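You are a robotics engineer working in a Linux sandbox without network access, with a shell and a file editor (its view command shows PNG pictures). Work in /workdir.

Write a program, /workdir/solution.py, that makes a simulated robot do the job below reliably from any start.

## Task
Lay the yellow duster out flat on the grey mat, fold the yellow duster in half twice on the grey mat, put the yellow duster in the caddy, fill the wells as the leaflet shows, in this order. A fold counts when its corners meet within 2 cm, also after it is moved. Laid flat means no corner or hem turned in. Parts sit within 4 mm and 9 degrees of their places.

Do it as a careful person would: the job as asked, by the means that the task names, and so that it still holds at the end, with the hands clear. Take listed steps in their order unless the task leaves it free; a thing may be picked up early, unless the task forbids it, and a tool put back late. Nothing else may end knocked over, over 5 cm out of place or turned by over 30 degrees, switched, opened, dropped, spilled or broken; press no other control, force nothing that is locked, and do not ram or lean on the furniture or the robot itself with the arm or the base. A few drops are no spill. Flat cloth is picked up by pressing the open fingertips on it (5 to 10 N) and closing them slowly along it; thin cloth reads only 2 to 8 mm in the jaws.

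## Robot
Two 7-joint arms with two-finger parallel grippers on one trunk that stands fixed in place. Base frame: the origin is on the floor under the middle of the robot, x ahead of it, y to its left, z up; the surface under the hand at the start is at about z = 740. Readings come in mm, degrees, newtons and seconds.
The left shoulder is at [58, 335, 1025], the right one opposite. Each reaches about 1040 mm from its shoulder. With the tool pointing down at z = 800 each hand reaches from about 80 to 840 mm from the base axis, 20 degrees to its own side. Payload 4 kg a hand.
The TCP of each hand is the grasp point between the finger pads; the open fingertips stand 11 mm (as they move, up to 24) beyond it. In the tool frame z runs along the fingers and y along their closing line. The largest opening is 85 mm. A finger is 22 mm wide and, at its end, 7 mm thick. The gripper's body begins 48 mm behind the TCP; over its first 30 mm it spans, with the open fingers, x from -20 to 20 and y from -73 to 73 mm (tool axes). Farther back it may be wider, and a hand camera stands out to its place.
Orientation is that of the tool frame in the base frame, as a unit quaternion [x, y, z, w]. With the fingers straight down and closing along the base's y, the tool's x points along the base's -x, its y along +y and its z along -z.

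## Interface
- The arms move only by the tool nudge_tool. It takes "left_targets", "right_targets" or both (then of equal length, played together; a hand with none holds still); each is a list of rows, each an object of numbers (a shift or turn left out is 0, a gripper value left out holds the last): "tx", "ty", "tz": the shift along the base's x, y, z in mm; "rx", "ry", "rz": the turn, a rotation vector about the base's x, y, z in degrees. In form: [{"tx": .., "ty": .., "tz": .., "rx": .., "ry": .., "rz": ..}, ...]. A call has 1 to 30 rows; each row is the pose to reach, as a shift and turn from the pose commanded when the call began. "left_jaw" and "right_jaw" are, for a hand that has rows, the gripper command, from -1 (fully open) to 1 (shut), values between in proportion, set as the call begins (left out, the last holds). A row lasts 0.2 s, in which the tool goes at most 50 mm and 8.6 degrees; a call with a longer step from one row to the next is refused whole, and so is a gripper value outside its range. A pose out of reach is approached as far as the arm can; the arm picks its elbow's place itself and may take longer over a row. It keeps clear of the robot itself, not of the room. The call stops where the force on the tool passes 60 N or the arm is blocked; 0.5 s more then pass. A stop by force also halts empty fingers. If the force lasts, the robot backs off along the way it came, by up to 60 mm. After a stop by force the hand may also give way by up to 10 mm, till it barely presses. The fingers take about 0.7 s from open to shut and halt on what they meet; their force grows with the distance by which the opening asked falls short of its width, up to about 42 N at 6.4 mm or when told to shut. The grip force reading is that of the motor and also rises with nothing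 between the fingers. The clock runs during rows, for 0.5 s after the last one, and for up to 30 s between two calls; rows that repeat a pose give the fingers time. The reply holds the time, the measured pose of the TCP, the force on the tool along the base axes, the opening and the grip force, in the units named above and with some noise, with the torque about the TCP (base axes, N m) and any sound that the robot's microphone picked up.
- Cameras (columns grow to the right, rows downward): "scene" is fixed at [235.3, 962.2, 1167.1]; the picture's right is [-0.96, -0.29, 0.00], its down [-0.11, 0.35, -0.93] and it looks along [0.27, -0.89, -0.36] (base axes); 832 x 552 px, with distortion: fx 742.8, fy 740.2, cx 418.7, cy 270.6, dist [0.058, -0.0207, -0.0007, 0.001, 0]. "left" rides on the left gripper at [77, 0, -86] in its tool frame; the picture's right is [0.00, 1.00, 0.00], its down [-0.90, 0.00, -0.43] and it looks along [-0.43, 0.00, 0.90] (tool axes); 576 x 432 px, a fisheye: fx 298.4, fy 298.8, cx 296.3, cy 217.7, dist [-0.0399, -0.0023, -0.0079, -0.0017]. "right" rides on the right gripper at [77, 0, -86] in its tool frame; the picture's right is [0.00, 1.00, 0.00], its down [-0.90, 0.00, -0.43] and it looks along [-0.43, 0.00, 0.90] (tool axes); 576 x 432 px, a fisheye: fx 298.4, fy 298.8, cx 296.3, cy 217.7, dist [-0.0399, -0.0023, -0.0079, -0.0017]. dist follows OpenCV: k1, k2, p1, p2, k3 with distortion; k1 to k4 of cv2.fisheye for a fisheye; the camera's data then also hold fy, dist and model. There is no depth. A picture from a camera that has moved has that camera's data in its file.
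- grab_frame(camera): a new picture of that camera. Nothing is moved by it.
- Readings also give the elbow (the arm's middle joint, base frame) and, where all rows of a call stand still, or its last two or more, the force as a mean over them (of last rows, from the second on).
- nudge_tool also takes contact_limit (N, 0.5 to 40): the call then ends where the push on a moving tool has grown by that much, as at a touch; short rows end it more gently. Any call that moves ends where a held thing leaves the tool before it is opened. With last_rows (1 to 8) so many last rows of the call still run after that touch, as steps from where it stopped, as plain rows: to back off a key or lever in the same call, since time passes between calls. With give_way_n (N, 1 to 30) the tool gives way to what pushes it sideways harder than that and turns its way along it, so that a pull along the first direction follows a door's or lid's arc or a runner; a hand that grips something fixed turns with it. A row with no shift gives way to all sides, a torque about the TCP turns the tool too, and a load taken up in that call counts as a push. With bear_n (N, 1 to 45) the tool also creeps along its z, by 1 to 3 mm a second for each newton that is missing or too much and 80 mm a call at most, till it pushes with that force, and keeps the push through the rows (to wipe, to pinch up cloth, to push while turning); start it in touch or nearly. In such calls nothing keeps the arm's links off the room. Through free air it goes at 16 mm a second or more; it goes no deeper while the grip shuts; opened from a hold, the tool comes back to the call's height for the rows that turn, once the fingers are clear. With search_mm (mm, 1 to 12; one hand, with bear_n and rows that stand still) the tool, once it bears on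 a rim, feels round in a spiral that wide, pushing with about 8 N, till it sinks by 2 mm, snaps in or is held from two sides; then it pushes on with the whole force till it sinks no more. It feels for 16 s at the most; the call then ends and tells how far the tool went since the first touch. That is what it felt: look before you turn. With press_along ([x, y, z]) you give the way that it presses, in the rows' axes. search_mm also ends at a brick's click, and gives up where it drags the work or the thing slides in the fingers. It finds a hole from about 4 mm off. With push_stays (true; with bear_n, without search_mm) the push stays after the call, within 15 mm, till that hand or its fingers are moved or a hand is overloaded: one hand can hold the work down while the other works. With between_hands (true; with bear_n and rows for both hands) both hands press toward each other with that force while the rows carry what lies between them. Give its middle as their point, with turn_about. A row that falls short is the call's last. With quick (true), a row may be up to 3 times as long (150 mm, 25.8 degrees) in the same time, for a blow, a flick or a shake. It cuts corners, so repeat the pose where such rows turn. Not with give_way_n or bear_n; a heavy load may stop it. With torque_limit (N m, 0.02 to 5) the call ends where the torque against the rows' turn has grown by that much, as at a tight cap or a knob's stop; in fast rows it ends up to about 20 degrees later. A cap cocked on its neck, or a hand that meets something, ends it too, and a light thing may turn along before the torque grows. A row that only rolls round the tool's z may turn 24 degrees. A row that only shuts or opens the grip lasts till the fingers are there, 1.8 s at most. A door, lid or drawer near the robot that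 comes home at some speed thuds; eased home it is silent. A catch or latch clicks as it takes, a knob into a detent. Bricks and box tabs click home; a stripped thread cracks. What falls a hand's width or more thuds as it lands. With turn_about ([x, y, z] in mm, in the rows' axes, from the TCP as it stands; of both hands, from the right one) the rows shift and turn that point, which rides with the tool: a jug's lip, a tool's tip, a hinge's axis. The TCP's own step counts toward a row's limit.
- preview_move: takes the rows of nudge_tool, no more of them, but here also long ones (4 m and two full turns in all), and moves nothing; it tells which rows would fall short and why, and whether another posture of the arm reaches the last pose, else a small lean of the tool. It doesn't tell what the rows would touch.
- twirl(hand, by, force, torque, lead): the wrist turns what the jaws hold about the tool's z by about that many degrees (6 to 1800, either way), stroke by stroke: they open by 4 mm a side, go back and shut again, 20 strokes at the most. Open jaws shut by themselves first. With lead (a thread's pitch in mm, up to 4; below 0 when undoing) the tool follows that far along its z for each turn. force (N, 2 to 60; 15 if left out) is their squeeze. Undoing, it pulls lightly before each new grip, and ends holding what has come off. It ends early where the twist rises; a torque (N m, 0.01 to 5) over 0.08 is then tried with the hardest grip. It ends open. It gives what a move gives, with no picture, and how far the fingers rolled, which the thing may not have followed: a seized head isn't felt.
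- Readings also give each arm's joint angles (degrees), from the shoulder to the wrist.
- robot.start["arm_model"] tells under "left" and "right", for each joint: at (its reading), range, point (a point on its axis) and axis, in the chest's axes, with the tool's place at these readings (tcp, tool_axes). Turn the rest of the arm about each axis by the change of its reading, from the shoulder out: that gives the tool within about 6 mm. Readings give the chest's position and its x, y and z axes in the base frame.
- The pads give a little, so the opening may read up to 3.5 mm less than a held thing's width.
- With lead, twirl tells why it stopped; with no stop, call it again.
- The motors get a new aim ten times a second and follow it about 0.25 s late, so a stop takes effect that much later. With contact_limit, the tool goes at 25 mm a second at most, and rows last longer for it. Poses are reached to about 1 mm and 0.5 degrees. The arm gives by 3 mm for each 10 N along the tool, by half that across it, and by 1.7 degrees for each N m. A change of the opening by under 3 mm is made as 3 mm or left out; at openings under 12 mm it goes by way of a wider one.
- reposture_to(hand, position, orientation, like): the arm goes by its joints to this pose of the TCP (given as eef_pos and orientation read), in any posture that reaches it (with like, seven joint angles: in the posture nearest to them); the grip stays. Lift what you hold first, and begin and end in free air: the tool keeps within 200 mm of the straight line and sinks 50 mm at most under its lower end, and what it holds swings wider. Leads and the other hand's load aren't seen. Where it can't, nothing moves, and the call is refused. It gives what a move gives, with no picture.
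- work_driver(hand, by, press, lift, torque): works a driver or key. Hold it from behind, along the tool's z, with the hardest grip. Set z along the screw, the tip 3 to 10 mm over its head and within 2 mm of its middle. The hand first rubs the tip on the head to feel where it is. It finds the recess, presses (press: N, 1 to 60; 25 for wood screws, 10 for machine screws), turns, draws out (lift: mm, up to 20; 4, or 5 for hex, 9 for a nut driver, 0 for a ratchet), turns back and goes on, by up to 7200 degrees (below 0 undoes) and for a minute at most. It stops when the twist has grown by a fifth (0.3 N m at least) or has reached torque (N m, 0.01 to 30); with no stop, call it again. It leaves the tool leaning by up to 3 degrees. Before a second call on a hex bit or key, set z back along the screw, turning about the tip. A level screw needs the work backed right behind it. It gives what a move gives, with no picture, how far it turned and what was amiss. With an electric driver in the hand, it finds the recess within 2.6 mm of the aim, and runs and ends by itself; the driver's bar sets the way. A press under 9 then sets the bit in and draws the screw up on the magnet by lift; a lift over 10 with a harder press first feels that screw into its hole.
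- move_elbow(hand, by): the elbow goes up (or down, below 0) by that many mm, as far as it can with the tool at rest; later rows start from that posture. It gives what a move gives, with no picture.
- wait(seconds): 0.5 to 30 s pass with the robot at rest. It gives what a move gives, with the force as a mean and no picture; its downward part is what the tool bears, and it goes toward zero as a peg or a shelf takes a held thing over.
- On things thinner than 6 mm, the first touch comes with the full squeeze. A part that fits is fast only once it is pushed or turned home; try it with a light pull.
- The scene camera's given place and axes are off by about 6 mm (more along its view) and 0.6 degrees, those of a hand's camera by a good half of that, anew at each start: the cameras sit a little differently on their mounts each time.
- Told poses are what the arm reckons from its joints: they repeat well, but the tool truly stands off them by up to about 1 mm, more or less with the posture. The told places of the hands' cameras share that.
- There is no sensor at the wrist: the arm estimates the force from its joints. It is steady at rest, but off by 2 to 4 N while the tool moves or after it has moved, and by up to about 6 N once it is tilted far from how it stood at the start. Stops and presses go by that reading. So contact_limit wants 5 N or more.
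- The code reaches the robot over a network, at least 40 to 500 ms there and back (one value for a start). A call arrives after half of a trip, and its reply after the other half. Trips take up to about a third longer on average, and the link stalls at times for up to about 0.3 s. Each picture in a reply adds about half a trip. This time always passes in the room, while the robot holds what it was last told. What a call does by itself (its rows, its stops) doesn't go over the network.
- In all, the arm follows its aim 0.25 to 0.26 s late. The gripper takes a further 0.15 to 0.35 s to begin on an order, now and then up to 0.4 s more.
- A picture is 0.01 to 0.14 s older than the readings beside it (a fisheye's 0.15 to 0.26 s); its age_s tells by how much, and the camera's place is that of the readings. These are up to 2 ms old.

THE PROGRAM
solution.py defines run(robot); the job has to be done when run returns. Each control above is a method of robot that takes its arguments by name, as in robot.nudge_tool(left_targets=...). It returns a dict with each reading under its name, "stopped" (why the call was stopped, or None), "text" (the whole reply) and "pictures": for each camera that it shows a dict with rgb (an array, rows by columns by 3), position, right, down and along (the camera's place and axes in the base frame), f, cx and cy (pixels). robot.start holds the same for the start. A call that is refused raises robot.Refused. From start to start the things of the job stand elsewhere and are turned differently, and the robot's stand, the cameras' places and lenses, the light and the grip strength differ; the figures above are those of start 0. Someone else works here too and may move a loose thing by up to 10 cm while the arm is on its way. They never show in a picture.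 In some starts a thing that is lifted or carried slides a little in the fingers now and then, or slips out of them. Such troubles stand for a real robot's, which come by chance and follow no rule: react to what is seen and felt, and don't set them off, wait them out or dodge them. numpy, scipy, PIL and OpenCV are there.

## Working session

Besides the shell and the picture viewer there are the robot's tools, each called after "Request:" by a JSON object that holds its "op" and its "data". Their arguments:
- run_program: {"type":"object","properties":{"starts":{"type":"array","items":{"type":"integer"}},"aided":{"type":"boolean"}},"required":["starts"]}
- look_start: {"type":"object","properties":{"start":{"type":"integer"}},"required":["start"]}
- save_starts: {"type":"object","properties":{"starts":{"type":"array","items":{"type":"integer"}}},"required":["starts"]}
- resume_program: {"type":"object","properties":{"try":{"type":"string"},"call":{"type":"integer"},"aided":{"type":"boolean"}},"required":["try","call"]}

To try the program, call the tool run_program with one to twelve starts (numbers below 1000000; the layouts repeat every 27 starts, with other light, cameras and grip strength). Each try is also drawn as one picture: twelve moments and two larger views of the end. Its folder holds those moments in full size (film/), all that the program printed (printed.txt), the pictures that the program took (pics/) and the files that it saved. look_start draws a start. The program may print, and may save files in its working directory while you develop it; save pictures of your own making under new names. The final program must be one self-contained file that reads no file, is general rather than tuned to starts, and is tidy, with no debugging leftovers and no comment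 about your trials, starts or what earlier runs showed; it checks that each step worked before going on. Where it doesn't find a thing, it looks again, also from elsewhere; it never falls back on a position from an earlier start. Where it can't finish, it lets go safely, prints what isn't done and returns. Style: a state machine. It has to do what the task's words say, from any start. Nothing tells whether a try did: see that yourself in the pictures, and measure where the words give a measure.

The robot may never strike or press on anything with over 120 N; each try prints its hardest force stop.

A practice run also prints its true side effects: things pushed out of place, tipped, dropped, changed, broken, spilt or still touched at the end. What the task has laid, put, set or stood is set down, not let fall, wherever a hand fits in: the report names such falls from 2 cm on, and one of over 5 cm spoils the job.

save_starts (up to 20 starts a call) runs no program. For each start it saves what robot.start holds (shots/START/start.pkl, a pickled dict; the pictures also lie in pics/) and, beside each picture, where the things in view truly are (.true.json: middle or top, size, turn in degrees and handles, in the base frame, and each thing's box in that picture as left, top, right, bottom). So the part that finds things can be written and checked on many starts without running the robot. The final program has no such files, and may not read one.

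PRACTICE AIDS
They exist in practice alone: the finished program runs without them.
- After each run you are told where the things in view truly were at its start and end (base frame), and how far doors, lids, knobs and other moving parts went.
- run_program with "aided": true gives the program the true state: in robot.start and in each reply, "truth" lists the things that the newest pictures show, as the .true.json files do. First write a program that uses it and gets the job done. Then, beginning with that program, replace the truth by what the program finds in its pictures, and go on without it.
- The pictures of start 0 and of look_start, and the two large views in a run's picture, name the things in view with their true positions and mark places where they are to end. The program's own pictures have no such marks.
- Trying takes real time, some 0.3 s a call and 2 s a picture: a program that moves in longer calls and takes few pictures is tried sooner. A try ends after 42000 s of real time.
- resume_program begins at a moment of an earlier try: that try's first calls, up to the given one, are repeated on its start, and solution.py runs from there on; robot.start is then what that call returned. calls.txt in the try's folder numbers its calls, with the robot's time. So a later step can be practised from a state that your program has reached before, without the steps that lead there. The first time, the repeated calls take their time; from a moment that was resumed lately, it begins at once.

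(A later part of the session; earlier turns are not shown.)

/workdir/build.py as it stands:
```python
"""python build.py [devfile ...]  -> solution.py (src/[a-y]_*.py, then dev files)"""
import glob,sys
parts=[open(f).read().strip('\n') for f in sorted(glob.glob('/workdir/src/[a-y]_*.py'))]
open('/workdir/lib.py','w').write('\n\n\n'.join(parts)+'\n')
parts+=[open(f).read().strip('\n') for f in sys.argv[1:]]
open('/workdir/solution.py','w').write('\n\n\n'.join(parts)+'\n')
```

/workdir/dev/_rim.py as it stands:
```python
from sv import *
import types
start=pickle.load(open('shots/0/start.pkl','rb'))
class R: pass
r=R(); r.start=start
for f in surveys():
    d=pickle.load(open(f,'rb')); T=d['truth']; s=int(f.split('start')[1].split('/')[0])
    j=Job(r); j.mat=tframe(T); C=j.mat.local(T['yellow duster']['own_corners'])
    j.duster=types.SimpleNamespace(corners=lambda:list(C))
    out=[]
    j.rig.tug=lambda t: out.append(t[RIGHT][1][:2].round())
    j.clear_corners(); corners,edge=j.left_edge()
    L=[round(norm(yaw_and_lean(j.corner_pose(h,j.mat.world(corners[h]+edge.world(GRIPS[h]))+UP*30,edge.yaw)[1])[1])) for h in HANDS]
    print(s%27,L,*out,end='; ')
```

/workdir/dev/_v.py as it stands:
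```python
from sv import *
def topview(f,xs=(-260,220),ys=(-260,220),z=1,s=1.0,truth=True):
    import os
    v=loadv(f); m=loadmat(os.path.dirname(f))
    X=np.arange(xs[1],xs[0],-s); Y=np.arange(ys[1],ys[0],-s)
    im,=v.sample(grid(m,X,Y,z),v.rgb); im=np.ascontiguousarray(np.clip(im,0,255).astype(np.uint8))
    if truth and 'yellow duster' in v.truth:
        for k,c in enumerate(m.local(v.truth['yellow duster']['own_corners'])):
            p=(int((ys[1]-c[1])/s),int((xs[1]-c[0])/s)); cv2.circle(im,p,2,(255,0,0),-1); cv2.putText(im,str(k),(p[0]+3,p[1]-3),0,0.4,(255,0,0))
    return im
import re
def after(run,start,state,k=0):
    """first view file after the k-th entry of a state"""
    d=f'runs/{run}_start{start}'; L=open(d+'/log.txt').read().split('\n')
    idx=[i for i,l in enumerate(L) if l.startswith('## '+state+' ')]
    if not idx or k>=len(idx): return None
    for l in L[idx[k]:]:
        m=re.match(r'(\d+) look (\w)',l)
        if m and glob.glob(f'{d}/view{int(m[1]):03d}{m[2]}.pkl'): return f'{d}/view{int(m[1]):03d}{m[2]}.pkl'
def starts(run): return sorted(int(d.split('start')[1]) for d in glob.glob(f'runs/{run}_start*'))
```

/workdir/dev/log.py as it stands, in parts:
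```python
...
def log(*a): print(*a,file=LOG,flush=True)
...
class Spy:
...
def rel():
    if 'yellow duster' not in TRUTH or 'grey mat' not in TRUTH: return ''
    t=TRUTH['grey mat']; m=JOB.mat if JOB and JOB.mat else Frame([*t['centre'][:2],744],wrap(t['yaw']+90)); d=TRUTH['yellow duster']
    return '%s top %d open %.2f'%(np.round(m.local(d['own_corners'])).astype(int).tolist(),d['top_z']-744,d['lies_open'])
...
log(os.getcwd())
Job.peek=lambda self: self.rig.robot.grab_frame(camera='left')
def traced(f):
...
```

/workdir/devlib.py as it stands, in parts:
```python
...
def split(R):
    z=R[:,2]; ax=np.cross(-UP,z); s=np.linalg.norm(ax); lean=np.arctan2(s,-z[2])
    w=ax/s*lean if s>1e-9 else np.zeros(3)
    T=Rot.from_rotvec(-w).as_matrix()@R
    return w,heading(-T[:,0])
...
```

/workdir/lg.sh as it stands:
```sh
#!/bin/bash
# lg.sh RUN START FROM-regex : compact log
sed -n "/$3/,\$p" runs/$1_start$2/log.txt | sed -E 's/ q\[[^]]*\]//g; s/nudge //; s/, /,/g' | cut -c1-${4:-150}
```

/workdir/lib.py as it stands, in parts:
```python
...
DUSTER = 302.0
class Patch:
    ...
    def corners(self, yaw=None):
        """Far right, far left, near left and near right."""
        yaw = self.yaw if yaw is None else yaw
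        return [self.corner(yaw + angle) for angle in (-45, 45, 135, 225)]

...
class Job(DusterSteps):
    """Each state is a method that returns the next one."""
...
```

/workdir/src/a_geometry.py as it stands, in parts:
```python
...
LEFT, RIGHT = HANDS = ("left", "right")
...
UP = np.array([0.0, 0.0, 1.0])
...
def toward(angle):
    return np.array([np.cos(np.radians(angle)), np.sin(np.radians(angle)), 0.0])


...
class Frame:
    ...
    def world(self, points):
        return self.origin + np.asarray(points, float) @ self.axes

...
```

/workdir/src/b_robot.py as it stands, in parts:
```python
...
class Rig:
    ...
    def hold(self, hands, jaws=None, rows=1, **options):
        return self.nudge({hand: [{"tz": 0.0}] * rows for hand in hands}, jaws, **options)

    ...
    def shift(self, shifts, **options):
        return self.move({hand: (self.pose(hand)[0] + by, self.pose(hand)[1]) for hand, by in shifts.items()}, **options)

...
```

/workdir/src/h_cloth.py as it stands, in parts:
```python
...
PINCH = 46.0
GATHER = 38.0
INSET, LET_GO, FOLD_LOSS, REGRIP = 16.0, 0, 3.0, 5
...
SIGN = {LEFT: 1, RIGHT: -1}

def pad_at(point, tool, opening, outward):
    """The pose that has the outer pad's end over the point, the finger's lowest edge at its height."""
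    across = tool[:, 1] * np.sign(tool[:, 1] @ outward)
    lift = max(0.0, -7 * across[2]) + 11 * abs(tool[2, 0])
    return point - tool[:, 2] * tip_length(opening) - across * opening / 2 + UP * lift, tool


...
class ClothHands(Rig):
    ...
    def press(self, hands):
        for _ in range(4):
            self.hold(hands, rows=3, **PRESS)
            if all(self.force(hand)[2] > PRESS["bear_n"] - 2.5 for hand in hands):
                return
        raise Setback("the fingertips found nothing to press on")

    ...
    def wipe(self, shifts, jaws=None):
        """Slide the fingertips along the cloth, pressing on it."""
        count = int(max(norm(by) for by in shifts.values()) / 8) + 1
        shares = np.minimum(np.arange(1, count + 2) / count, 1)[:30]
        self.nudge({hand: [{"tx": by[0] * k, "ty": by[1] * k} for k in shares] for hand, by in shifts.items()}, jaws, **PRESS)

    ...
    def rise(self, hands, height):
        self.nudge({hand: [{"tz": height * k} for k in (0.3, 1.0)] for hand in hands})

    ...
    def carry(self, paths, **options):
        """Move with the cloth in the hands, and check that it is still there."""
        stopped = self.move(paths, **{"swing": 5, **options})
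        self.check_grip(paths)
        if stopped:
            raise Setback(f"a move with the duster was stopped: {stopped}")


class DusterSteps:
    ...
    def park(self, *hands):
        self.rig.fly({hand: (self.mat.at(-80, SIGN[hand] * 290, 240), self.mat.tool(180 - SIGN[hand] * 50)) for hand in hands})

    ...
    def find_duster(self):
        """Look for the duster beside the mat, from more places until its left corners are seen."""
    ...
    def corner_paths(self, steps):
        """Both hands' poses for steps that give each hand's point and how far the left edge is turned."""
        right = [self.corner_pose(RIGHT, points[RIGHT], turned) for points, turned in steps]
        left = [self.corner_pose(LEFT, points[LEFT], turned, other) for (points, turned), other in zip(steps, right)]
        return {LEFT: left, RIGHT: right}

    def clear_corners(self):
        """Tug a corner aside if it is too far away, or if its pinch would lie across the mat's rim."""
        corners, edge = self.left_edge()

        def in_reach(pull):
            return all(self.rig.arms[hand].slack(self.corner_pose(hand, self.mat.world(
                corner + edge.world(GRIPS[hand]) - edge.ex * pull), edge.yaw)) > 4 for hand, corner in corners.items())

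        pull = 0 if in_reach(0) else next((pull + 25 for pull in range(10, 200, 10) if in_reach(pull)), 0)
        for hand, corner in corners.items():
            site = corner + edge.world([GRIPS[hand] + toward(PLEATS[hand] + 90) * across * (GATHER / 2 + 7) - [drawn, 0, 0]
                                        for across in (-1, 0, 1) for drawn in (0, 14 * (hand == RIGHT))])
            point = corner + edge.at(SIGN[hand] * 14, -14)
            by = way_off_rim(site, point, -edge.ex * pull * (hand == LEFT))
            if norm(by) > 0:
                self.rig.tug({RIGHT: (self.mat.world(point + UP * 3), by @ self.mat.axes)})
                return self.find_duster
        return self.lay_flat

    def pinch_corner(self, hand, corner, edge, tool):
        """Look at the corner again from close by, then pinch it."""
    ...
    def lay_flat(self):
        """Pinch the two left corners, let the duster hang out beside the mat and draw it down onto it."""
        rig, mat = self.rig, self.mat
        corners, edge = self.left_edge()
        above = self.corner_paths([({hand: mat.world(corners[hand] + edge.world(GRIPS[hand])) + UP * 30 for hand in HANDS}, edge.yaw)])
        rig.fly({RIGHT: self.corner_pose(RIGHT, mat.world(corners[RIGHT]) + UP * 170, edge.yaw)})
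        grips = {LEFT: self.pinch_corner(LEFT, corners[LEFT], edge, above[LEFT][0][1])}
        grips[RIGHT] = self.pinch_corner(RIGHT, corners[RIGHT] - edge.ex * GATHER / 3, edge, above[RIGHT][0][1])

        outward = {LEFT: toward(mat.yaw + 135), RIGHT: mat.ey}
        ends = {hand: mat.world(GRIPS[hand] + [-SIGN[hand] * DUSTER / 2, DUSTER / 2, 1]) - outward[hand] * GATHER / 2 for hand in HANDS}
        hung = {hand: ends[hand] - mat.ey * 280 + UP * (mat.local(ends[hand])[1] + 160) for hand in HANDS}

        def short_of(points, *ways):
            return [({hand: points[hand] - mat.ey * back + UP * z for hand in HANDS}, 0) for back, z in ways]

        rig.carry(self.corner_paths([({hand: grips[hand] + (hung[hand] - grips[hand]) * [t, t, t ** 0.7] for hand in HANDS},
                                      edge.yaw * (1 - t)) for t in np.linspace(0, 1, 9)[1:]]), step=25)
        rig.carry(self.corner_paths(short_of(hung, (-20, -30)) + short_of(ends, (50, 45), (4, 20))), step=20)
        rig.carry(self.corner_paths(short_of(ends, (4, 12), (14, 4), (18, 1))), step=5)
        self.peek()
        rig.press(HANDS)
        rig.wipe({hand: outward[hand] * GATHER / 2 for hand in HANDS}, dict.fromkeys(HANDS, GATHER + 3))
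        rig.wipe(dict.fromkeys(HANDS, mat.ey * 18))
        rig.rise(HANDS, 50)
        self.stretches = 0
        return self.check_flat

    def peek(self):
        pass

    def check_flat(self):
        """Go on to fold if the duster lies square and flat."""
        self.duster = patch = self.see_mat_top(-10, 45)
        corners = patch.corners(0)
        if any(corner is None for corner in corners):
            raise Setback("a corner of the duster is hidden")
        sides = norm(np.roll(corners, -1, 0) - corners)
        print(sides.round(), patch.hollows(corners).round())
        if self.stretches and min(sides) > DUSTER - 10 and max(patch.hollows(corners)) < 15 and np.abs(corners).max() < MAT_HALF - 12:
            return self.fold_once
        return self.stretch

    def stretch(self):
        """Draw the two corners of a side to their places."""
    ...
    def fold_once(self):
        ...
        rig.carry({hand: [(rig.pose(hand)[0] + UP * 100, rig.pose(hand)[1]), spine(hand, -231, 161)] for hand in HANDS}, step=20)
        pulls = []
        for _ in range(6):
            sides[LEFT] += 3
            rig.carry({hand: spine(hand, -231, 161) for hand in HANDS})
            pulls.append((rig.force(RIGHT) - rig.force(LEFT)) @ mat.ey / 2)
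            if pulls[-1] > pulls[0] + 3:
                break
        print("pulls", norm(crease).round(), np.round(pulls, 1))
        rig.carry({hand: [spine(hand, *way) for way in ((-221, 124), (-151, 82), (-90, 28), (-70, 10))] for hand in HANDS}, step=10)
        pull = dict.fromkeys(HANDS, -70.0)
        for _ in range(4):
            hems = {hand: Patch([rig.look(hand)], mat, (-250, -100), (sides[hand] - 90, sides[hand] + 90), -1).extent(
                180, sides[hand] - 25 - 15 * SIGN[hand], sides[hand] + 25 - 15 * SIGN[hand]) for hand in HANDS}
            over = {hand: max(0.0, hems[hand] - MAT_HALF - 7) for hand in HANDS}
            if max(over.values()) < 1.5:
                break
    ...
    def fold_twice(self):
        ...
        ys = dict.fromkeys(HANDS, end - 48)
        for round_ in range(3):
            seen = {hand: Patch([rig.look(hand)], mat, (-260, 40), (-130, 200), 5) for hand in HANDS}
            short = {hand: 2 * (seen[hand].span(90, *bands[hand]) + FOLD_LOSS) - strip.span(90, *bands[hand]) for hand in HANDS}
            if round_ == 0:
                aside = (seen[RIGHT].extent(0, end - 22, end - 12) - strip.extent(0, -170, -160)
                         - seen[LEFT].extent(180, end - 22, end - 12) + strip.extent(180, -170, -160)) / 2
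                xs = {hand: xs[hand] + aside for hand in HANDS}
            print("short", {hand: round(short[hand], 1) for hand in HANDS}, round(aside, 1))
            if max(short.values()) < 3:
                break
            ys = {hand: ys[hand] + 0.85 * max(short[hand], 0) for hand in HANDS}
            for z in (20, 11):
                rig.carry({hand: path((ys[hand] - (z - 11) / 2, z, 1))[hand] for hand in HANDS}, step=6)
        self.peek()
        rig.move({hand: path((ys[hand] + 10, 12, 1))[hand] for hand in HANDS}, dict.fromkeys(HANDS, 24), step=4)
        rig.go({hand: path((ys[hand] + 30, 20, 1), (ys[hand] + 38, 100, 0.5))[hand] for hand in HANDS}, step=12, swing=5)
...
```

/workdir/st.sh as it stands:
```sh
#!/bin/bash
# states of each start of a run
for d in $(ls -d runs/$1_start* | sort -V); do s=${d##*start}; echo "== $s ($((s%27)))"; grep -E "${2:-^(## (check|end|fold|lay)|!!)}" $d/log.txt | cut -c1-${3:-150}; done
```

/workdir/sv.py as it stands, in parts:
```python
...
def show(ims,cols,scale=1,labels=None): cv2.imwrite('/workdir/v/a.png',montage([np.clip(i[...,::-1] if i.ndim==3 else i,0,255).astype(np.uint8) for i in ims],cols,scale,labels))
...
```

View /workdir/v/a.png

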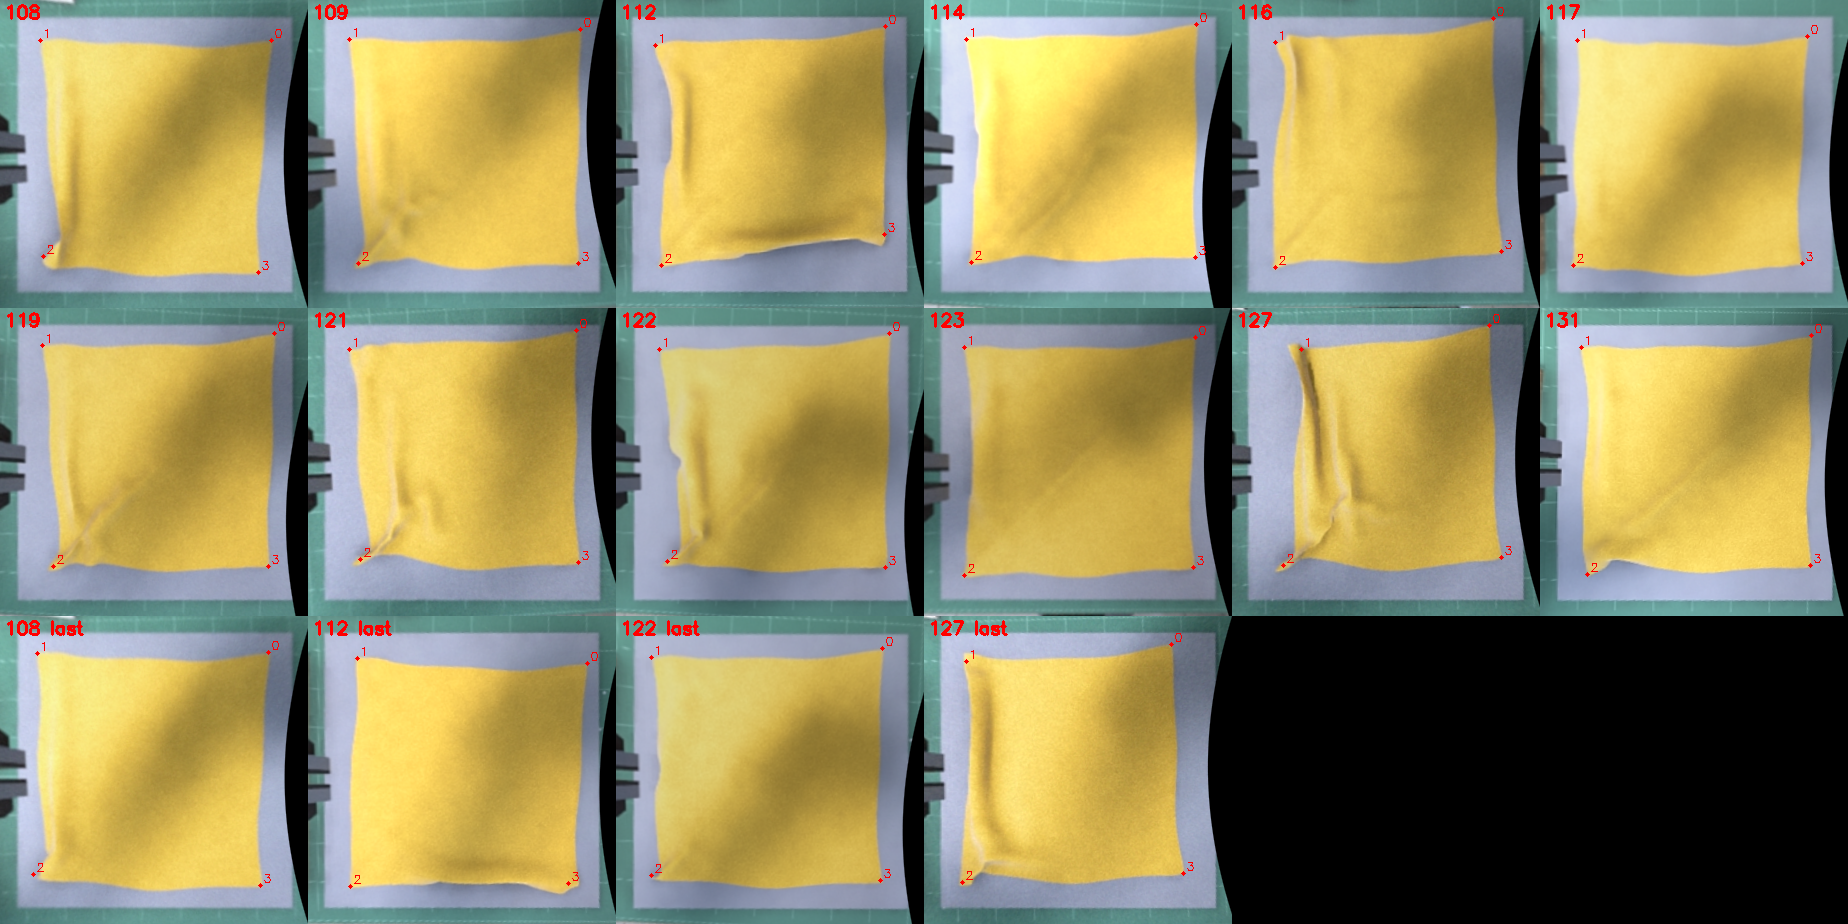

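```bash
cd /workdir; cp src/h_cloth.py dev/h_cloth_scoop.py.txt; python - <<'E'
p='src/h_cloth.py'; s=open(p).read()
a=s.index('GATHER = 38.0'); b=s.index('PRESS = ')
s=s[:a]+'''GATHER = 32.0
INSET, LET_GO, FOLD_LOSS, REGRIP = 16.0, 0, 3.0, 5
TIPS = {LEFT: 18.0, RIGHT: 22.0}
PLEATS = {LEFT: -45, RIGHT: 45}
LEANS = {LEFT: (6, 50), RIGHT: (6, 44)}
'''+s[b:]
s=s.replace('''def pad_at(''','''def corner_grip(hand):
    """From the corner that the hand takes to its grip, in the duster's axes."""
    return toward(45 * SIGN[hand] - 90) * TIPS[hand]


def pad_at(''')
s=s.replace("GRIPS[hand]","corner_grip(hand)")
s=s.replace('''* (GATHER / 2 + 7) - [drawn, 0, 0]
                                        for across in (-1, 0, 1) for drawn in (0, 14 * (hand == RIGHT))])''','''* (GATHER / 2 + 7) - [drawn, 0, 0]
                                        for across in (-1, 0, 1) for drawn in (0, 8 * (hand == RIGHT))])''')
a=s.index('        grips[RIGHT] = self.pinch_corner'); b=s.index('        hung = {hand')
s=s[:a]+'''        drawn = GATHER / 2 / np.sqrt(2)
        grips[LEFT] = grips[LEFT] + toward(mat.yaw + edge.yaw) * (2 * drawn) + UP * 8
        rig.shift({LEFT: toward(mat.yaw + edge.yaw) * (2 * drawn) + UP * 6}, step=10)
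        grips[RIGHT] = self.pinch_corner(RIGHT, corners[RIGHT], edge, above[RIGHT][0][1])

        ends = {hand: mat.world(corner_grip(hand) + [-SIGN[hand] * (DUSTER / 2 - drawn), DUSTER / 2, 1]) for hand in HANDS}
'''+s[b:]
a=s.index('        rig.carry(self.corner_paths(short_of(hung'); b=s.index('        self.stretches = 0')
s=s[:a]+'''        rig.carry(self.corner_paths(short_of(hung, (-20, -30)) + short_of(ends, (50, 45), (6, 16))), step=20)
        rig.carry(self.corner_paths(short_of(ends, (4, 10), (8, 3))), step=5)
        self.peek()
        if LET_GO == 0:
            rig.press(HANDS)
            rig.wipe({hand: mat.ey * 6 - SIGN[hand] * drawn * mat.ex for hand in HANDS}, dict.fromkeys(HANDS, GATHER + 3))
        else:
            rig.hold(HANDS, dict.fromkeys(HANDS, GATHER))
        rig.rise(HANDS, 50)
'''+s[b:]
open(p,'w').write(s)
E
cat > dev/lay.py <<'E'
START=int(os.getcwd().split('start')[-1]) if 'start' in os.getcwd() else 0
VARS=[((18,22),32,0),((25,28),36,0),((18,22),32,1),((13,17),30,0)]
def setvar(k):
    global GATHER,LET_GO
    t,GATHER,LET_GO=VARS[k%len(VARS)]; TIPS.update({LEFT:t[0],RIGHT:t[1]}); log('## var',k%len(VARS))
def run(robot):
    global JOB
    JOB=j=Job(Spy(robot)); setvar(START); s=j.survey
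    while s!=j.lay_flat: s=s()
    for k in range(5):
        if k: setvar(START+k)
        try:
            j.lay_flat(); j.check_flat(); j.stretch(); j.check_flat()
        except Setback as e:
            j.rig.hold(HANDS,dict.fromkeys(HANDS,30)); j.rig.rise(HANDS,50); j.park(LEFT,RIGHT)
            try: j.find_duster() if not k else j.check_flat()
            except Setback: break
    log('## end',JOB.rig.robot.n,rel())
E
sed -i 's/        print(sides.round(), patch.hollows(corners).round())/        self.note(sides.round(), patch.hollows(corners).round(), round(patch.area \/ DUSTER ** 2, 3))/; s/print("pulls"/self.note("pulls"/; s/print("short"/self.note("short"/; s/    def peek(self):/    def note(self, *a):\n        pass\n\n    def peek(self):/' src/h_cloth.py
sed -i "s/^Job.peek=/Job.note=lambda self,*a: log('#>',*a)\nJob.peek=/" dev/log.py
python build.py dev/log.py dev/lay.py; sed -i 's/GRIPS\[h\]/corner_grip(h)/' dev/_rim.py; python -c "exec(open('dev/_rim.py').read())"; echo;  python -c "exec(open('dev/_smoke.py').read())" 2>&1 | tail -28 | grep -o -E "^[0-9]+ (find|lay)[^ ]*" | tr '\n' ' '
```

```text
0 [32, 28] [ -0. -24.]; 1 [6, 6]; 2 [22, 6] [-30.  -1.]; 3 [16, 6]; 4 [30, 6] [-75. -15.]; 5 [6, 8] [ -6. -10.]; 6 [32, 24]; 7 [10, 12] [-10. -15.]; 8 [24, 8] [-51. -21.]; 9 [40, 22]; 10 [36, 6] [18.  1.]; 11 [42, 22] [ -5. -11.]; 12 [6, 6] [11. 21.]; 13 [20, 42]; 14 [36, 8] [-74. -14.]; 15 [6, 6] [-24.   0.]; 16 [16, 30]; 17 [48, 6]; 18 [32, 34]; 19 [14, 12]; 20 [14, 14]; 21 [38, 16] [-63. -15.]; 22 [38, 42]; 23 [6, 6]; 24 [6, 6]; 25 [18, 6] [36. -1.]; 26 [26, 36] [ 0. 12.]; 
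4 lay_flat:-18 5 lay_flat:0 8 lay_flat:-18 9 lay_flat:1 11 lay_flat:0 13 lay_flat:-18 14 lay_flat:-18 16 lay_flat:-6 19 lay_flat:2 21 lay_flat:-18 22 lay_flat:-18 24 lay_flat:-2 25 lay_flat:-2 26 lay_flat:1 
```

Request:
{"op": "run_program", "data": {"starts": [135,165,144,154,185,178], "aided": true}}

```text
start 135: the program ran to its end; ended at 189 s after 101 calls; force stops 0; side effects: none; picture: runs/077_start135/film.png
truly, at the start (base frame, mm): yellow duster middle [739.0, -464.0, 741.0], its own corners [[927.0, -582.0, 741.0], [858.0, -287.0, 742.0], [561.0, -350.0, 744.0], [630.0, -644.0, 738.0]], 100% lying open; grey mat top [545.0, -170.0, 744.0], turned -91.0 degrees; caddy top [466.0, 158.0, 746.0], turned -89.0 degrees; caddy middle [515.0, 158.0, 755.0], turned -89.0 degrees; silver paint bottle middle [384.0, 324.0, 783.0], turned 54.0 degrees; gold paint bottle middle [563.0, 388.0, 783.0], turned -92.0 degrees; black paint bottle middle [565.0, 322.0, 783.0], turned 179.0 degrees; white glue bottle middle [426.0, 380.0, 792.0], turned -155.0 degrees; red paint dauber middle [505.0, 299.0, 776.0], turned -138.0 degrees; blue paint dauber middle [513.0, 457.0, 751.0], turned 176.0 degrees; green paint dauber middle [411.0, 445.0, 770.0], turned -172.0 degrees; orange paint dauber middle [483.0, 378.0, 776.0], turned -108.0 degrees; grey mat middle [545.0, -170.0, 742.0], turned -91.0 degrees; bottle board middle [523.0, 361.0, 743.0], turned -93.0 degrees
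truly, at the end (base frame, mm): yellow duster middle [543.0, -162.0, 747.0], its own corners [[701.0, -281.0, 745.0], [692.0, -27.0, 747.0], [399.0, -16.0, 747.0], [398.0, -310.0, 745.0]], 92% lying open; grey mat top [545.0, -169.0, 744.0], turned -91.0 degrees; caddy top [466.0, 158.0, 746.0], turned -89.0 degrees; caddy middle [515.0, 158.0, 755.0], turned -89.0 degrees; silver paint bottle middle [384.0, 324.0, 783.0], turned 54.0 degrees; gold paint bottle middle [563.0, 388.0, 783.0], turned -92.0 degrees; black paint bottle middle [565.0, 322.0, 783.0], turned 179.0 degrees; white glue bottle middle [426.0, 380.0, 792.0], turned -155.0 degrees; red paint dauber middle [505.0, 299.0, 776.0], turned -138.0 degrees; blue paint dauber middle [513.0, 457.0, 751.0], turned 176.0 degrees; green paint dauber middle [411.0, 445.0, 770.0], turned -172.0 degrees; orange paint dauber middle [483.0, 378.0, 776.0], turned -108.0 degrees; grey mat middle [545.0, -169.0, 742.0], turned -91.0 degrees

start 165: the program ran to its end; ended at 205 s after 110 calls; force stops 0; side effects: none; picture: runs/077_start165/film.png
truly, at the start (base frame, mm): yellow duster middle [668.0, -354.0, 741.0], its own corners [[882.0, -410.0, 741.0], [727.0, -150.0, 742.0], [465.0, -300.0, 741.0], [616.0, -549.0, 727.0]], 100% lying open; grey mat top [488.0, -52.0, 744.0], turned -92.0 degrees; caddy top [438.0, 261.0, 746.0], turned -87.0 degrees; caddy middle [487.0, 264.0, 755.0], turned -87.0 degrees; silver paint bottle middle [381.0, 506.0, 783.0], turned -108.0 degrees; gold paint bottle middle [593.0, 572.0, 755.0], turned 179.0 degrees; black paint bottle middle [662.0, 438.0, 755.0], turned 93.0 degrees; white glue bottle middle [572.0, 455.0, 792.0], turned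 -84.0 degrees; red paint dauber middle [290.0, 506.0, 751.0], turned -89.0 degrees; blue paint dauber middle [506.0, 497.0, 776.0], turned -174.0 degrees; green paint dauber middle [305.0, 419.0, 751.0], turned 90.0 degrees; orange paint dauber middle [528.0, 586.0, 751.0], turned 178.0 degrees; grey mat middle [488.0, -52.0, 742.0], turned -92.0 degrees; bottle board middle [480.0, 470.0, 743.0], turned -90.0 degrees; caddy leaflet middle [822.0, 271.0, 873.0], turned -100.0 degrees
truly, at the end (base frame, mm): yellow duster middle [481.0, -50.0, 747.0], its own corners [[637.0, -193.0, 745.0], [628.0, 86.0, 745.0], [354.0, 101.0, 750.0], [334.0, -196.0, 745.0]], 93% lying open; grey mat top [488.0, -52.0, 744.0], turned -92.0 degrees; caddy top [438.0, 261.0, 746.0], turned -87.0 degrees; caddy middle [487.0, 264.0, 755.0], turned -87.0 degrees; silver paint bottle middle [381.0, 506.0, 783.0], turned -108.0 degrees; gold paint bottle middle [593.0, 572.0, 755.0], turned 179.0 degrees; black paint bottle middle [662.0, 438.0, 755.0], turned 93.0 degrees; white glue bottle middle [572.0, 455.0, 792.0], turned -84.0 degrees; red paint dauber middle [290.0, 506.0, 751.0], turned -89.0 degrees; blue paint dauber middle [506.0, 497.0, 776.0], turned -174.0 degrees; green paint dauber middle [305.0, 419.0, 751.0], turned 90.0 degrees; orange paint dauber middle [528.0, 586.0, 751.0], turned 178.0 degrees; grey mat middle [488.0, -52.0, 742.0], turned -92.0 degrees

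start 144: the program ran to its end; ended at 254 s after 126 calls; force stops 0; side effects: none; picture: runs/077_start144/film.png
truly, at the start (base frame, mm): yellow duster middle [714.0, -508.0, 741.0], its own corners [[901.0, -626.0, 741.0], [831.0, -332.0, 742.0], [535.0, -398.0, 741.0], [627.0, -639.0, 768.0]], 100% lying open; grey mat top [588.0, -142.0, 744.0], turned -90.0 degrees; caddy top [539.0, 159.0, 746.0], turned -90.0 degrees; caddy middle [588.0, 159.0, 755.0], turned -90.0 degrees; silver paint bottle middle [627.0, 378.0, 783.0], turned 75.0 degrees; gold paint bottle middle [518.0, 357.0, 783.0], turned -142.0 degrees; black paint bottle middle [614.0, 430.0, 783.0], turned 176.0 degrees; white glue bottle middle [695.0, 343.0, 792.0], turned 29.0 degrees; red paint dauber middle [422.0, 399.0, 751.0], turned 85.0 degrees; blue paint dauber middle [469.0, 442.0, 776.0], turned 94.0 degrees; green paint dauber middle [737.0, 434.0, 770.0], turned 46.0 degrees; orange paint dauber middle [625.0, 327.0, 776.0], turned -13.0 degrees; grey mat middle [588.0, -142.0, 742.0], turned -90.0 degrees; bottle board middle [598.0, 376.0, 743.0], turned -99.0 degrees
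truly, at the end (base frame, mm): yellow duster middle [581.0, -128.0, 749.0], its own corners [[709.0, -250.0, 745.0], [728.0, 9.0, 745.0], [454.0, 11.0, 750.0], [437.0, -267.0, 745.0]], 81% lying open; grey mat top [588.0, -142.0, 744.0], turned -90.0 degrees; caddy top [539.0, 159.0, 746.0], turned -90.0 degrees; caddy middle [588.0, 159.0, 755.0], turned -90.0 degrees; silver paint bottle middle [627.0, 378.0, 783.0], turned 75.0 degrees; gold paint bottle middle [518.0, 357.0, 783.0], turned -142.0 degrees; black paint bottle middle [614.0, 430.0, 783.0], turned 176.0 degrees; white glue bottle middle [695.0, 343.0, 792.0], turned 29.0 degrees; red paint dauber middle [422.0, 399.0, 751.0], turned 85.0 degrees; blue paint dauber middle [469.0, 442.0, 776.0], turned 94.0 degrees; green paint dauber middle [737.0, 434.0, 770.0], turned 46.0 degrees; orange paint dauber middle [625.0, 327.0, 776.0], turned -13.0 degrees; grey mat middle [588.0, -142.0, 742.0], turned -90.0 degrees

start 154: the program ran to its end; ended at 189 s after 97 calls; force stops 0; side effects: none; picture: runs/077_start154/film.png
truly, at the start (base frame, mm): yellow duster middle [697.0, -361.0, 740.0], its own corners [[893.0, -461.0, 741.0], [796.0, -174.0, 742.0], [508.0, -271.0, 741.0], [620.0, -462.0, 753.0]], 99% lying open; grey mat top [545.0, -10.0, 744.0], turned -91.0 degrees; caddy top [478.0, 308.0, 746.0], turned -91.0 degrees; caddy middle [527.0, 307.0, 755.0], turned -91.0 degrees; silver paint bottle middle [575.0, 460.0, 783.0], turned -141.0 degrees; gold paint bottle middle [688.0, 628.0, 755.0], turned -18.0 degrees; black paint bottle middle [490.0, 525.0, 783.0], turned 73.0 degrees; white glue bottle middle [737.0, 480.0, 757.0], turned 93.0 degrees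; red paint dauber middle [538.0, 433.0, 751.0], turned 64.0 degrees; blue paint dauber middle [425.0, 527.0, 776.0], turned -22.0 degrees; green paint dauber middle [632.0, 546.0, 776.0], turned -180.0 degrees; orange paint dauber middle [345.0, 501.0, 751.0], turned -89.0 degrees; grey mat middle [545.0, -10.0, 742.0], turned -91.0 degrees; bottle board middle [530.0, 520.0, 743.0], turned -90.0 degrees
truly, at the end (base frame, mm): yellow duster middle [549.0, 1.0, 746.0], its own corners [[709.0, -143.0, 745.0], [683.0, 144.0, 745.0], [406.0, 146.0, 756.0], [406.0, -146.0, 745.0]], 97% lying open; grey mat top [545.0, -10.0, 744.0], turned -91.0 degrees; caddy top [478.0, 308.0, 746.0], turned -91.0 degrees; caddy middle [527.0, 307.0, 755.0], turned -91.0 degrees; silver paint bottle middle [575.0, 460.0, 783.0], turned -141.0 degrees; gold paint bottle middle [688.0, 628.0, 755.0], turned -18.0 degrees; black paint bottle middle [490.0, 525.0, 783.0], turned 73.0 degrees; white glue bottle middle [737.0, 480.0, 757.0], turned 93.0 degrees; red paint dauber middle [538.0, 433.0, 751.0], turned 64.0 degrees; blue paint dauber middle [425.0, 527.0, 776.0], turned -22.0 degrees; green paint dauber middle [632.0, 546.0, 776.0], turned -180.0 degrees; orange paint dauber middle [345.0, 501.0, 751.0], turned -89.0 degrees; grey mat middle [545.0, -10.0, 742.0], turned -91.0 degrees

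start 185: the program ran to its end; ended at 168 s after 94 calls; force stops 0; side effects: none; picture: runs/077_start185/film.png
truly, at the start (base frame, mm): yellow duster middle [632.0, -336.0, 740.0], its own corners [[802.0, -477.0, 741.0], [772.0, -176.0, 742.0], [470.0, -201.0, 741.0], [502.0, -496.0, 728.0]], 100% lying open; grey mat top [445.0, 0.0, 744.0], turned -89.0 degrees; caddy top [368.0, 320.0, 746.0], turned -94.0 degrees; caddy middle [416.0, 316.0, 755.0], turned -94.0 degrees; silver paint bottle middle [545.0, 493.0, 783.0], turned 55.0 degrees; gold paint bottle middle [581.0, 569.0, 783.0], turned 25.0 degrees; black paint bottle middle [492.0, 583.0, 783.0], turned 63.0 degrees; white glue bottle middle [336.0, 591.0, 792.0], turned -34.0 degrees; red paint dauber middle [499.0, 515.0, 776.0], turned -180.0 degrees; blue paint dauber middle [430.0, 621.0, 751.0], turned 176.0 degrees; green paint dauber middle [398.0, 551.0, 776.0], turned 179.0 degrees; orange paint dauber middle [272.0, 530.0, 770.0], turned -174.0 degrees; grey mat middle [445.0, 0.0, 742.0], turned -89.0 degrees; bottle board middle [439.0, 525.0, 743.0], turned -95.0 degrees
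truly, at the end (base frame, mm): yellow duster middle [440.0, -1.0, 748.0], its own corners [[589.0, -132.0, 745.0], [591.0, 142.0, 745.0], [295.0, 146.0, 748.0], [299.0, -144.0, 745.0]], 92% lying open; grey mat top [445.0, 0.0, 744.0], turned -89.0 degrees; caddy top [368.0, 320.0, 746.0], turned -94.0 degrees; caddy middle [416.0, 316.0, 755.0], turned -94.0 degrees; silver paint bottle middle [545.0, 493.0, 783.0], turned 55.0 degrees; gold paint bottle middle [581.0, 569.0, 783.0], turned 25.0 degrees; black paint bottle middle [492.0, 583.0, 783.0], turned 63.0 degrees; white glue bottle middle [336.0, 591.0, 792.0], turned -34.0 degrees; red paint dauber middle [499.0, 515.0, 776.0], turned -180.0 degrees; blue paint dauber middle [430.0, 621.0, 751.0], turned 176.0 degrees; green paint dauber middle [398.0, 551.0, 776.0], turned 179.0 degrees; orange paint dauber middle [272.0, 530.0, 770.0], turned -174.0 degrees; grey mat middle [445.0, 0.0, 742.0], turned -89.0 degrees

start 178: the program ran to its end; ended at 237 s after 115 calls; force stops 0; side effects: none; picture: runs/077_start178/film.png
truly, at the start (base frame, mm): yellow duster middle [748.0, -341.0, 741.0], its own corners [[927.0, -468.0, 741.0], [874.0, -170.0, 742.0], [576.0, -224.0, 741.0], [636.0, -499.0, 765.0]], 100% lying open; grey mat top [533.0, -19.0, 744.0], turned -92.0 degrees; caddy top [503.0, 311.0, 746.0], turned -91.0 degrees; caddy middle [552.0, 310.0, 755.0], turned -91.0 degrees; silver paint bottle middle [565.0, 488.0, 783.0], turned -90.0 degrees; gold paint bottle middle [420.0, 543.0, 783.0], turned -97.0 degrees; black paint bottle middle [724.0, 488.0, 755.0], turned -90.0 degrees; white glue bottle middle [438.0, 489.0, 792.0], turned -126.0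 degrees; red paint dauber middle [587.0, 552.0, 776.0], turned -175.0 degrees; blue paint dauber middle [709.0, 578.0, 751.0], turned 90.0 degrees; green paint dauber middle [372.0, 499.0, 770.0], turned 180.0 degrees; orange paint dauber middle [508.0, 615.0, 751.0], turned 179.0 degrees; grey mat middle [533.0, -19.0, 742.0], turned -92.0 degrees; bottle board middle [530.0, 520.0, 743.0], turned -90.0 degrees
truly, at the end (base frame, mm): yellow duster middle [533.0, 12.0, 746.0], its own corners [[684.0, -141.0, 745.0], [679.0, 153.0, 749.0], [388.0, 129.0, 747.0], [383.0, -127.0, 745.0]], 93% lying open; grey mat top [533.0, -19.0, 744.0], turned -92.0 degrees; caddy top [503.0, 311.0, 746.0], turned -91.0 degrees; caddy middle [552.0, 310.0, 755.0], turned -91.0 degrees; silver paint bottle middle [565.0, 488.0, 783.0], turned -90.0 degrees; gold paint bottle middle [420.0, 543.0, 783.0], turned -97.0 degrees; black paint bottle middle [724.0, 488.0, 755.0], turned -90.0 degrees; white glue bottle middle [438.0, 489.0, 792.0], turned -126.0 degrees; red paint dauber middle [587.0, 552.0, 776.0], turned -175.0 degrees; blue paint dauber middle [709.0, 578.0, 751.0], turned 90.0 degrees; green paint dauber middle [372.0, 499.0, 770.0], turned 180.0 degrees; orange paint dauber middle [508.0, 615.0, 751.0], turned 179.0 degrees; grey mat middle [533.0, -19.0, 742.0], turned -92.0 degrees
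```

```bash
cd /workdir; bash st.sh 077 "^(## (var|check_flat)|#>|!!)" 110 | sed 's/, /,/g; s/## //; s/check_flat//'
```

```text
== 135 (0)
var 3
 53 [[164,-103,1],[149,143,1],[-136,145,9],[-137,-142,1]] top 32 open 0.88
#> [242. 281. 281. 300.] [27.  8.  5. -1.] 0.816
 62 [[160,-107,1],[145,147,3],[-148,151,3],[-142,-143,1]] top 31 open 0.92
#> [251. 292. 290. 301.] [23. 10.  7. -0.] 0.851
var 0
!! lay_flat reposture_to was refused: it found no way there; nothing moved
 70 [[160,-107,1],[145,147,3],[-148,151,3],[-142,-143,1]] top 31 open 0.92
#> [250. 291. 291. 301.] [23.  9.  6.  0.] 0.848
var 1
!! lay_flat reposture_to was refused: it found no way there; nothing moved
 78 [[160,-107,1],[145,147,3],[-148,151,3],[-142,-143,1]] top 31 open 0.92
#> [250. 292. 291. 301.] [23.  9.  7.  0.] 0.849
var 2
!! lay_flat reposture_to was refused: it found no way there; nothing moved
 86 [[160,-107,1],[145,147,3],[-148,151,3],[-142,-143,1]] top 31 open 0.92
#> [251. 292. 290. 301.] [23.  9.  7. -0.] 0.851
var 3
!! lay_flat reposture_to was refused: it found no way there; nothing moved
 94 [[160,-107,1],[145,147,3],[-148,151,3],[-142,-143,1]] top 31 open 0.92
#> [249. 292. 290. 301.] [23.  8.  7. -0.] 0.85
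== 144 (9)
var 0
!! lay_flat the right hand does not hold the duster
var 1
 70 [[123,-109,1],[150,145,1],[-137,139,20],[-131,-114,1]] top 42 open 0.78
#> [253. 274. 243. 247.] [ 28.   1.  23. -10.] 0.716
 78 [[123,-109,1],[142,146,1],[-153,145,7],[-147,-134,1]] top 34 open 0.83
#> [253. 285. 281. 265.] [36.  1. 12. -0.] 0.764
var 2
!! lay_flat the right hand does not hold the duster
 103 [[122,-108,1],[139,151,1],[-135,150,6],[-150,-128,1]] top 35 open 0.81
#> [257. 263. 281. 267.] [30.  8. 11. -2.] 0.751
var 3
!! lay_flat reposture_to was refused: it found no way there; nothing moved
 112 [[122,-108,1],[139,151,1],[-135,150,6],[-150,-128,1]] top 35 open 0.81
#> [256. 263. 281. 267.] [30.  8. 11. -1.] 0.751
var 0
!! lay_flat reposture_to was refused: it found no way there; nothing moved
 121 [[122,-108,1],[139,151,1],[-135,150,6],[-150,-128,1]] top 35 open 0.81
#> [257. 263. 281. 267.] [30.  8. 11. -1.] 0.751
== 154 (19)
var 2
 41 [[164,-128,1],[131,144,1],[-127,141,20],[-138,-139,1]] top 26 open 0.88
#> [266. 270. 279. 299.] [31. 15.  5.  1.] 0.809
 50 [[167,-128,1],[134,158,1],[-143,153,12],[-136,-139,1]] top 15 open 0.97
#> [282. 282. 289. 301.] [23.  6.  4.  3.] 0.883
var 3
!! lay_flat reposture_to was refused: it found no way there; nothing moved
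 60 [[167,-128,1],[134,158,1],[-143,153,12],[-136,-139,1]] top 15 open 0.97
#> [277. 287. 288. 300.] [23.  4.  5.  3.] 0.883
var 0
!! lay_flat reposture_to was refused: it found no way there; nothing moved
 70 [[167,-128,1],[134,158,1],[-143,153,12],[-136,-139,1]] top 15 open 0.97
#> [275. 288. 289. 302.] [25.  4.  4.  3.] 0.885
var 1
!! lay_flat reposture_to was refused: it found no way there; nothing moved
 80 [[167,-128,1],[134,158,1],[-143,153,12],[-136,-139,1]] top 15 open 0.97
#> [276. 287. 289. 301.] [24.  5.  4.  4.] 0.883
var 2
!! lay_flat reposture_to was refused: it found no way there; nothing moved
 90 [[167,-128,1],[134,158,1],[-143,153,12],[-136,-139,1]] top 15 open 0.97
#> [278. 286. 288. 301.] [23.  5.  5.  3.] 0.883
== 165 (3)
var 1
!! lay_flat the right hand does not hold the duster
var 2
 66 [[155,-133,1],[135,143,1],[-136,157,20],[-149,-130,1]] top 22 open 0.90
#> [275. 277. 290. 300.] [16. 52. 11.  1.] 0.811
 74 [[153,-136,1],[135,143,1],[-139,149,6],[-150,-149,1]] top 18 open 0.93
#> [276. 275. 299. 302.] [17. 42. -1.  5.] 0.856
var 3
!! lay_flat reposture_to was refused: it found no way there; nothing moved
 84 [[153,-136,1],[135,143,1],[-139,149,6],[-150,-149,1]] top 18 open 0.93
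#> [276. 276. 296. 303.] [17. 43.  0.  3.] 0.856
var 0
!! lay_flat reposture_to was refused: it found no way there; nothing moved
 94 [[153,-136,1],[135,143,1],[-139,149,6],[-150,-149,1]] top 18 open 0.93
#> [276. 276. 298. 302.] [17. 42. -1.  4.] 0.856
var 1
!! lay_flat reposture_to was refused: it found no way there; nothing moved
 104 [[153,-136,1],[135,143,1],[-139,149,6],[-150,-149,1]] top 18 open 0.93
#> [275. 275. 299. 301.] [16. 42. -1.  5.] 0.856
== 178 (16)
var 2
!! lay_flat the right hand does not hold the duster
var 3
 71 [[152,-119,1],[153,129,1],[-137,147,17],[-149,-121,1]] top 34 open 0.85
#> [234. 263. 247. 296.] [11. 15. -5.  8.] 0.765
 79 [[155,-117,1],[140,177,5],[-150,142,3],[-146,-114,1]] top 25 open 0.93
#> [294. 293. 257. 298.] [ 8.  7. 20.  6.] 0.851
var 0
!! lay_flat reposture_to was refused: it found no way there; nothing moved
 89 [[155,-117,1],[140,177,5],[-150,142,3],[-146,-114,1]] top 25 open 0.93
#> [294. 291. 258. 299.] [ 9.  7. 18.  6.] 0.851
var 1
!! lay_flat reposture_to was refused: it found no way there; nothing moved
 99 [[155,-117,1],[140,177,5],[-150,142,3],[-146,-114,1]] top 25 open 0.93
#> [294. 292. 256. 298.] [ 8.  7. 20.  5.] 0.85
var 2
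!! lay_flat reposture_to was refused: it found no way there; nothing moved
 109 [[155,-117,1],[140,177,5],[-150,142,3],[-146,-114,1]] top 25 open 0.93
#> [295. 292. 257. 298.] [ 8.  8. 20.  6.] 0.851
== 185 (23)
var 1
 43 [[142,-133,1],[147,144,1],[-141,152,10],[-138,-125,1]] top 32 open 0.85
#> [270. 289. 279. 275.] [35.  6. 23. -3.] 0.784
 51 [[142,-133,1],[149,141,1],[-147,150,4],[-148,-140,1]] top 30 open 0.92
#> [268. 292. 288. 286.] [38.  3. 16. -1.] 0.834
var 2
!! lay_flat reposture_to was refused: it found no way there; nothing moved
 60 [[142,-133,1],[149,141,1],[-147,150,4],[-148,-140,1]] top 30 open 0.92
#> [268. 292. 289. 287.] [39.  4. 15. -2.] 0.835
var 3
!! lay_flat reposture_to was refused: it found no way there; nothing moved
 69 [[142,-133,1],[149,141,1],[-147,150,4],[-148,-140,1]] top 30 open 0.92
#> [268. 292. 287. 287.] [39.  3. 16. -1.] 0.834
var 0
!! lay_flat reposture_to was refused: it found no way there; nothing moved
 78 [[142,-133,1],[149,141,1],[-147,150,4],[-148,-140,1]] top 30 open 0.92
#> [269. 292. 287. 287.] [39.  4. 16. -1.] 0.834
var 1
!! lay_flat reposture_to was refused: it found no way there; nothing moved
 87 [[142,-133,1],[149,141,1],[-147,150,4],[-148,-140,1]] top 30 open 0.92
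#> [269. 292. 288. 286.] [38.  4. 16. -1.] 0.834
```

```bash
cd /workdir; python - <<'E'
exec(open('dev/_v.py').read())
ims=[];lab=[]
for k in (0,1):
  for s in starts('077'):
    ims.append(topview(after('077',s,'check_flat',k),(-200,200),(-200,200),s=1.3)); lab.append(str(s))
show(ims,6,1,lab)
E
bash lg.sh 077 185 "## lay_flat" 140 | head -34; cat runs/077_start185/calls.txt | sed -n 30,38p; ls runs/077_start185/film
```

```text
## lay_flat 13 [[350,-481,-3],[325,-180,-2],[22,-200,-3],[50,-495,-16]] top -1 open 1.00
14 t47 r p[775,-173,938] F[3,-1,2] w85.2 g0  
15 t51 l p[465,-201,839] F[0,-1,0] w36.0 g0  
16 look left [[350,-481,-3],[325,-180,-2],[22,-200,-3],[50,-495,-16]] top -1 open 1.00
17 t53 l p[492,-222,770] F[1,-1,0] w36.0 g0  
18 t54 l p[492,-222,766] F[-1,-1,6] w36.4 g0  
19 t60 l p[493,-223,767] F[-1,-1,8] w2.8 g3  
20 t60 l p[493,-223,767] F[0,-3,4] w2.8 g3  
21 t61 l p[492,-221,767] F[0,-2,2] w2.4 g3  
22 t62 l p[491,-221,769] F[1,-1,-1] w2.4 g3  
23 t63 l p[492,-221,769] F[0,-2,-2] w4.8 g0  
24 t64 l p[492,-221,769] F[0,-2,-2] w2.0 g21  
25 t66 l p[517,-219,775] F[0,-1,-1] w2.0 g21  
26 t68 r p[740,-215,842] F[3,-1,1] w36.4 g0  
27 look right [[346,-478,-3],[314,-176,-2],[52,-195,16],[42,-482,-4]] top 17 open 0.94
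28 t70 r p[748,-190,768] F[2,-1,0] w36.4 g0  
29 t71 r p[748,-189,764] F[0,-1,3] w36.8 g1  
30 t72 r p[748,-189,764] F[0,-2,6] w36.8 g1  
31 t78 r p[749,-188,766] F[0,0,7] w2.8 g5  
32 t79 r p[748,-188,765] F[1,1,4] w2.4 g4  
33 t79 r p[748,-189,766] F[1,0,0] w2.0 g3  
34 t80 r p[748,-190,768] F[1,1,2] w2.0 g3  
35 t81 r p[748,-190,769] F[2,0,2] w5.6 g0  
36 t82 r p[748,-190,769] F[2,0,2] w1.6 g21  
37 t86 l p[331,-155,1064] F[0,-1,-2] w2.0 g21 r p[569,-143,1061] F[2,0,0] w1.6 g21  
38 t91 l p[327,120,786] F[0,-2,0] w2.0 g21 r p[567,130,786] F[2,-2,2] w1.6 g20  
39 t93 l p[328,117,773] F[1,-1,1] w2.0 g21 r p[566,129,774] F[1,0,0] w1.6 g21  
40 look left [[142,-133,1],[132,148,3],[-132,145,18],[-138,-125,1]] top 36 open 0.82
41 t94 l p[328,116,770] F[0,0,5] w2.0 g21 r p[566,129,772] F[1,-3,6] w1.6 g20  
42 t95 l p[314,122,768] F[1,-2,2] w38.8 g0 r p[578,135,768] F[1,1,4] w39.6 g0  
43 t96 l p[314,123,819] F[2,-1,0] w39.2 g0 r p[578,134,817] F[1,0,-1] w39.6 g0  
## check_flat 43 [[142,-133,1],[147,144,1],[-141,152,10],[-138,-125,1]] top 32 open 0.85
44 t100 r p[368,-292,985] F[2,0,0] w39.6 g0  
45 t102 l p[434,22,1025] F[0,-1,0] w4.0 g0  
30 72.1 s nudge_tool
31 77.8 s nudge_tool
32 78.6 s nudge_tool
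33 79.3 s nudge_tool
34 80.1 s nudge_tool
35 81.4 s nudge_tool
36 82.5 s nudge_tool
37 86.5 s nudge_tool
38 91.3 s nudge_tool
00_0s.png
01_17s.png
02_30s.png
03_43s.png
04_60s.png
05_71s.png
06_93s.png
07_105s.png
08_119s.png
09_137s.png
10_154s.png
11_168s.png
```

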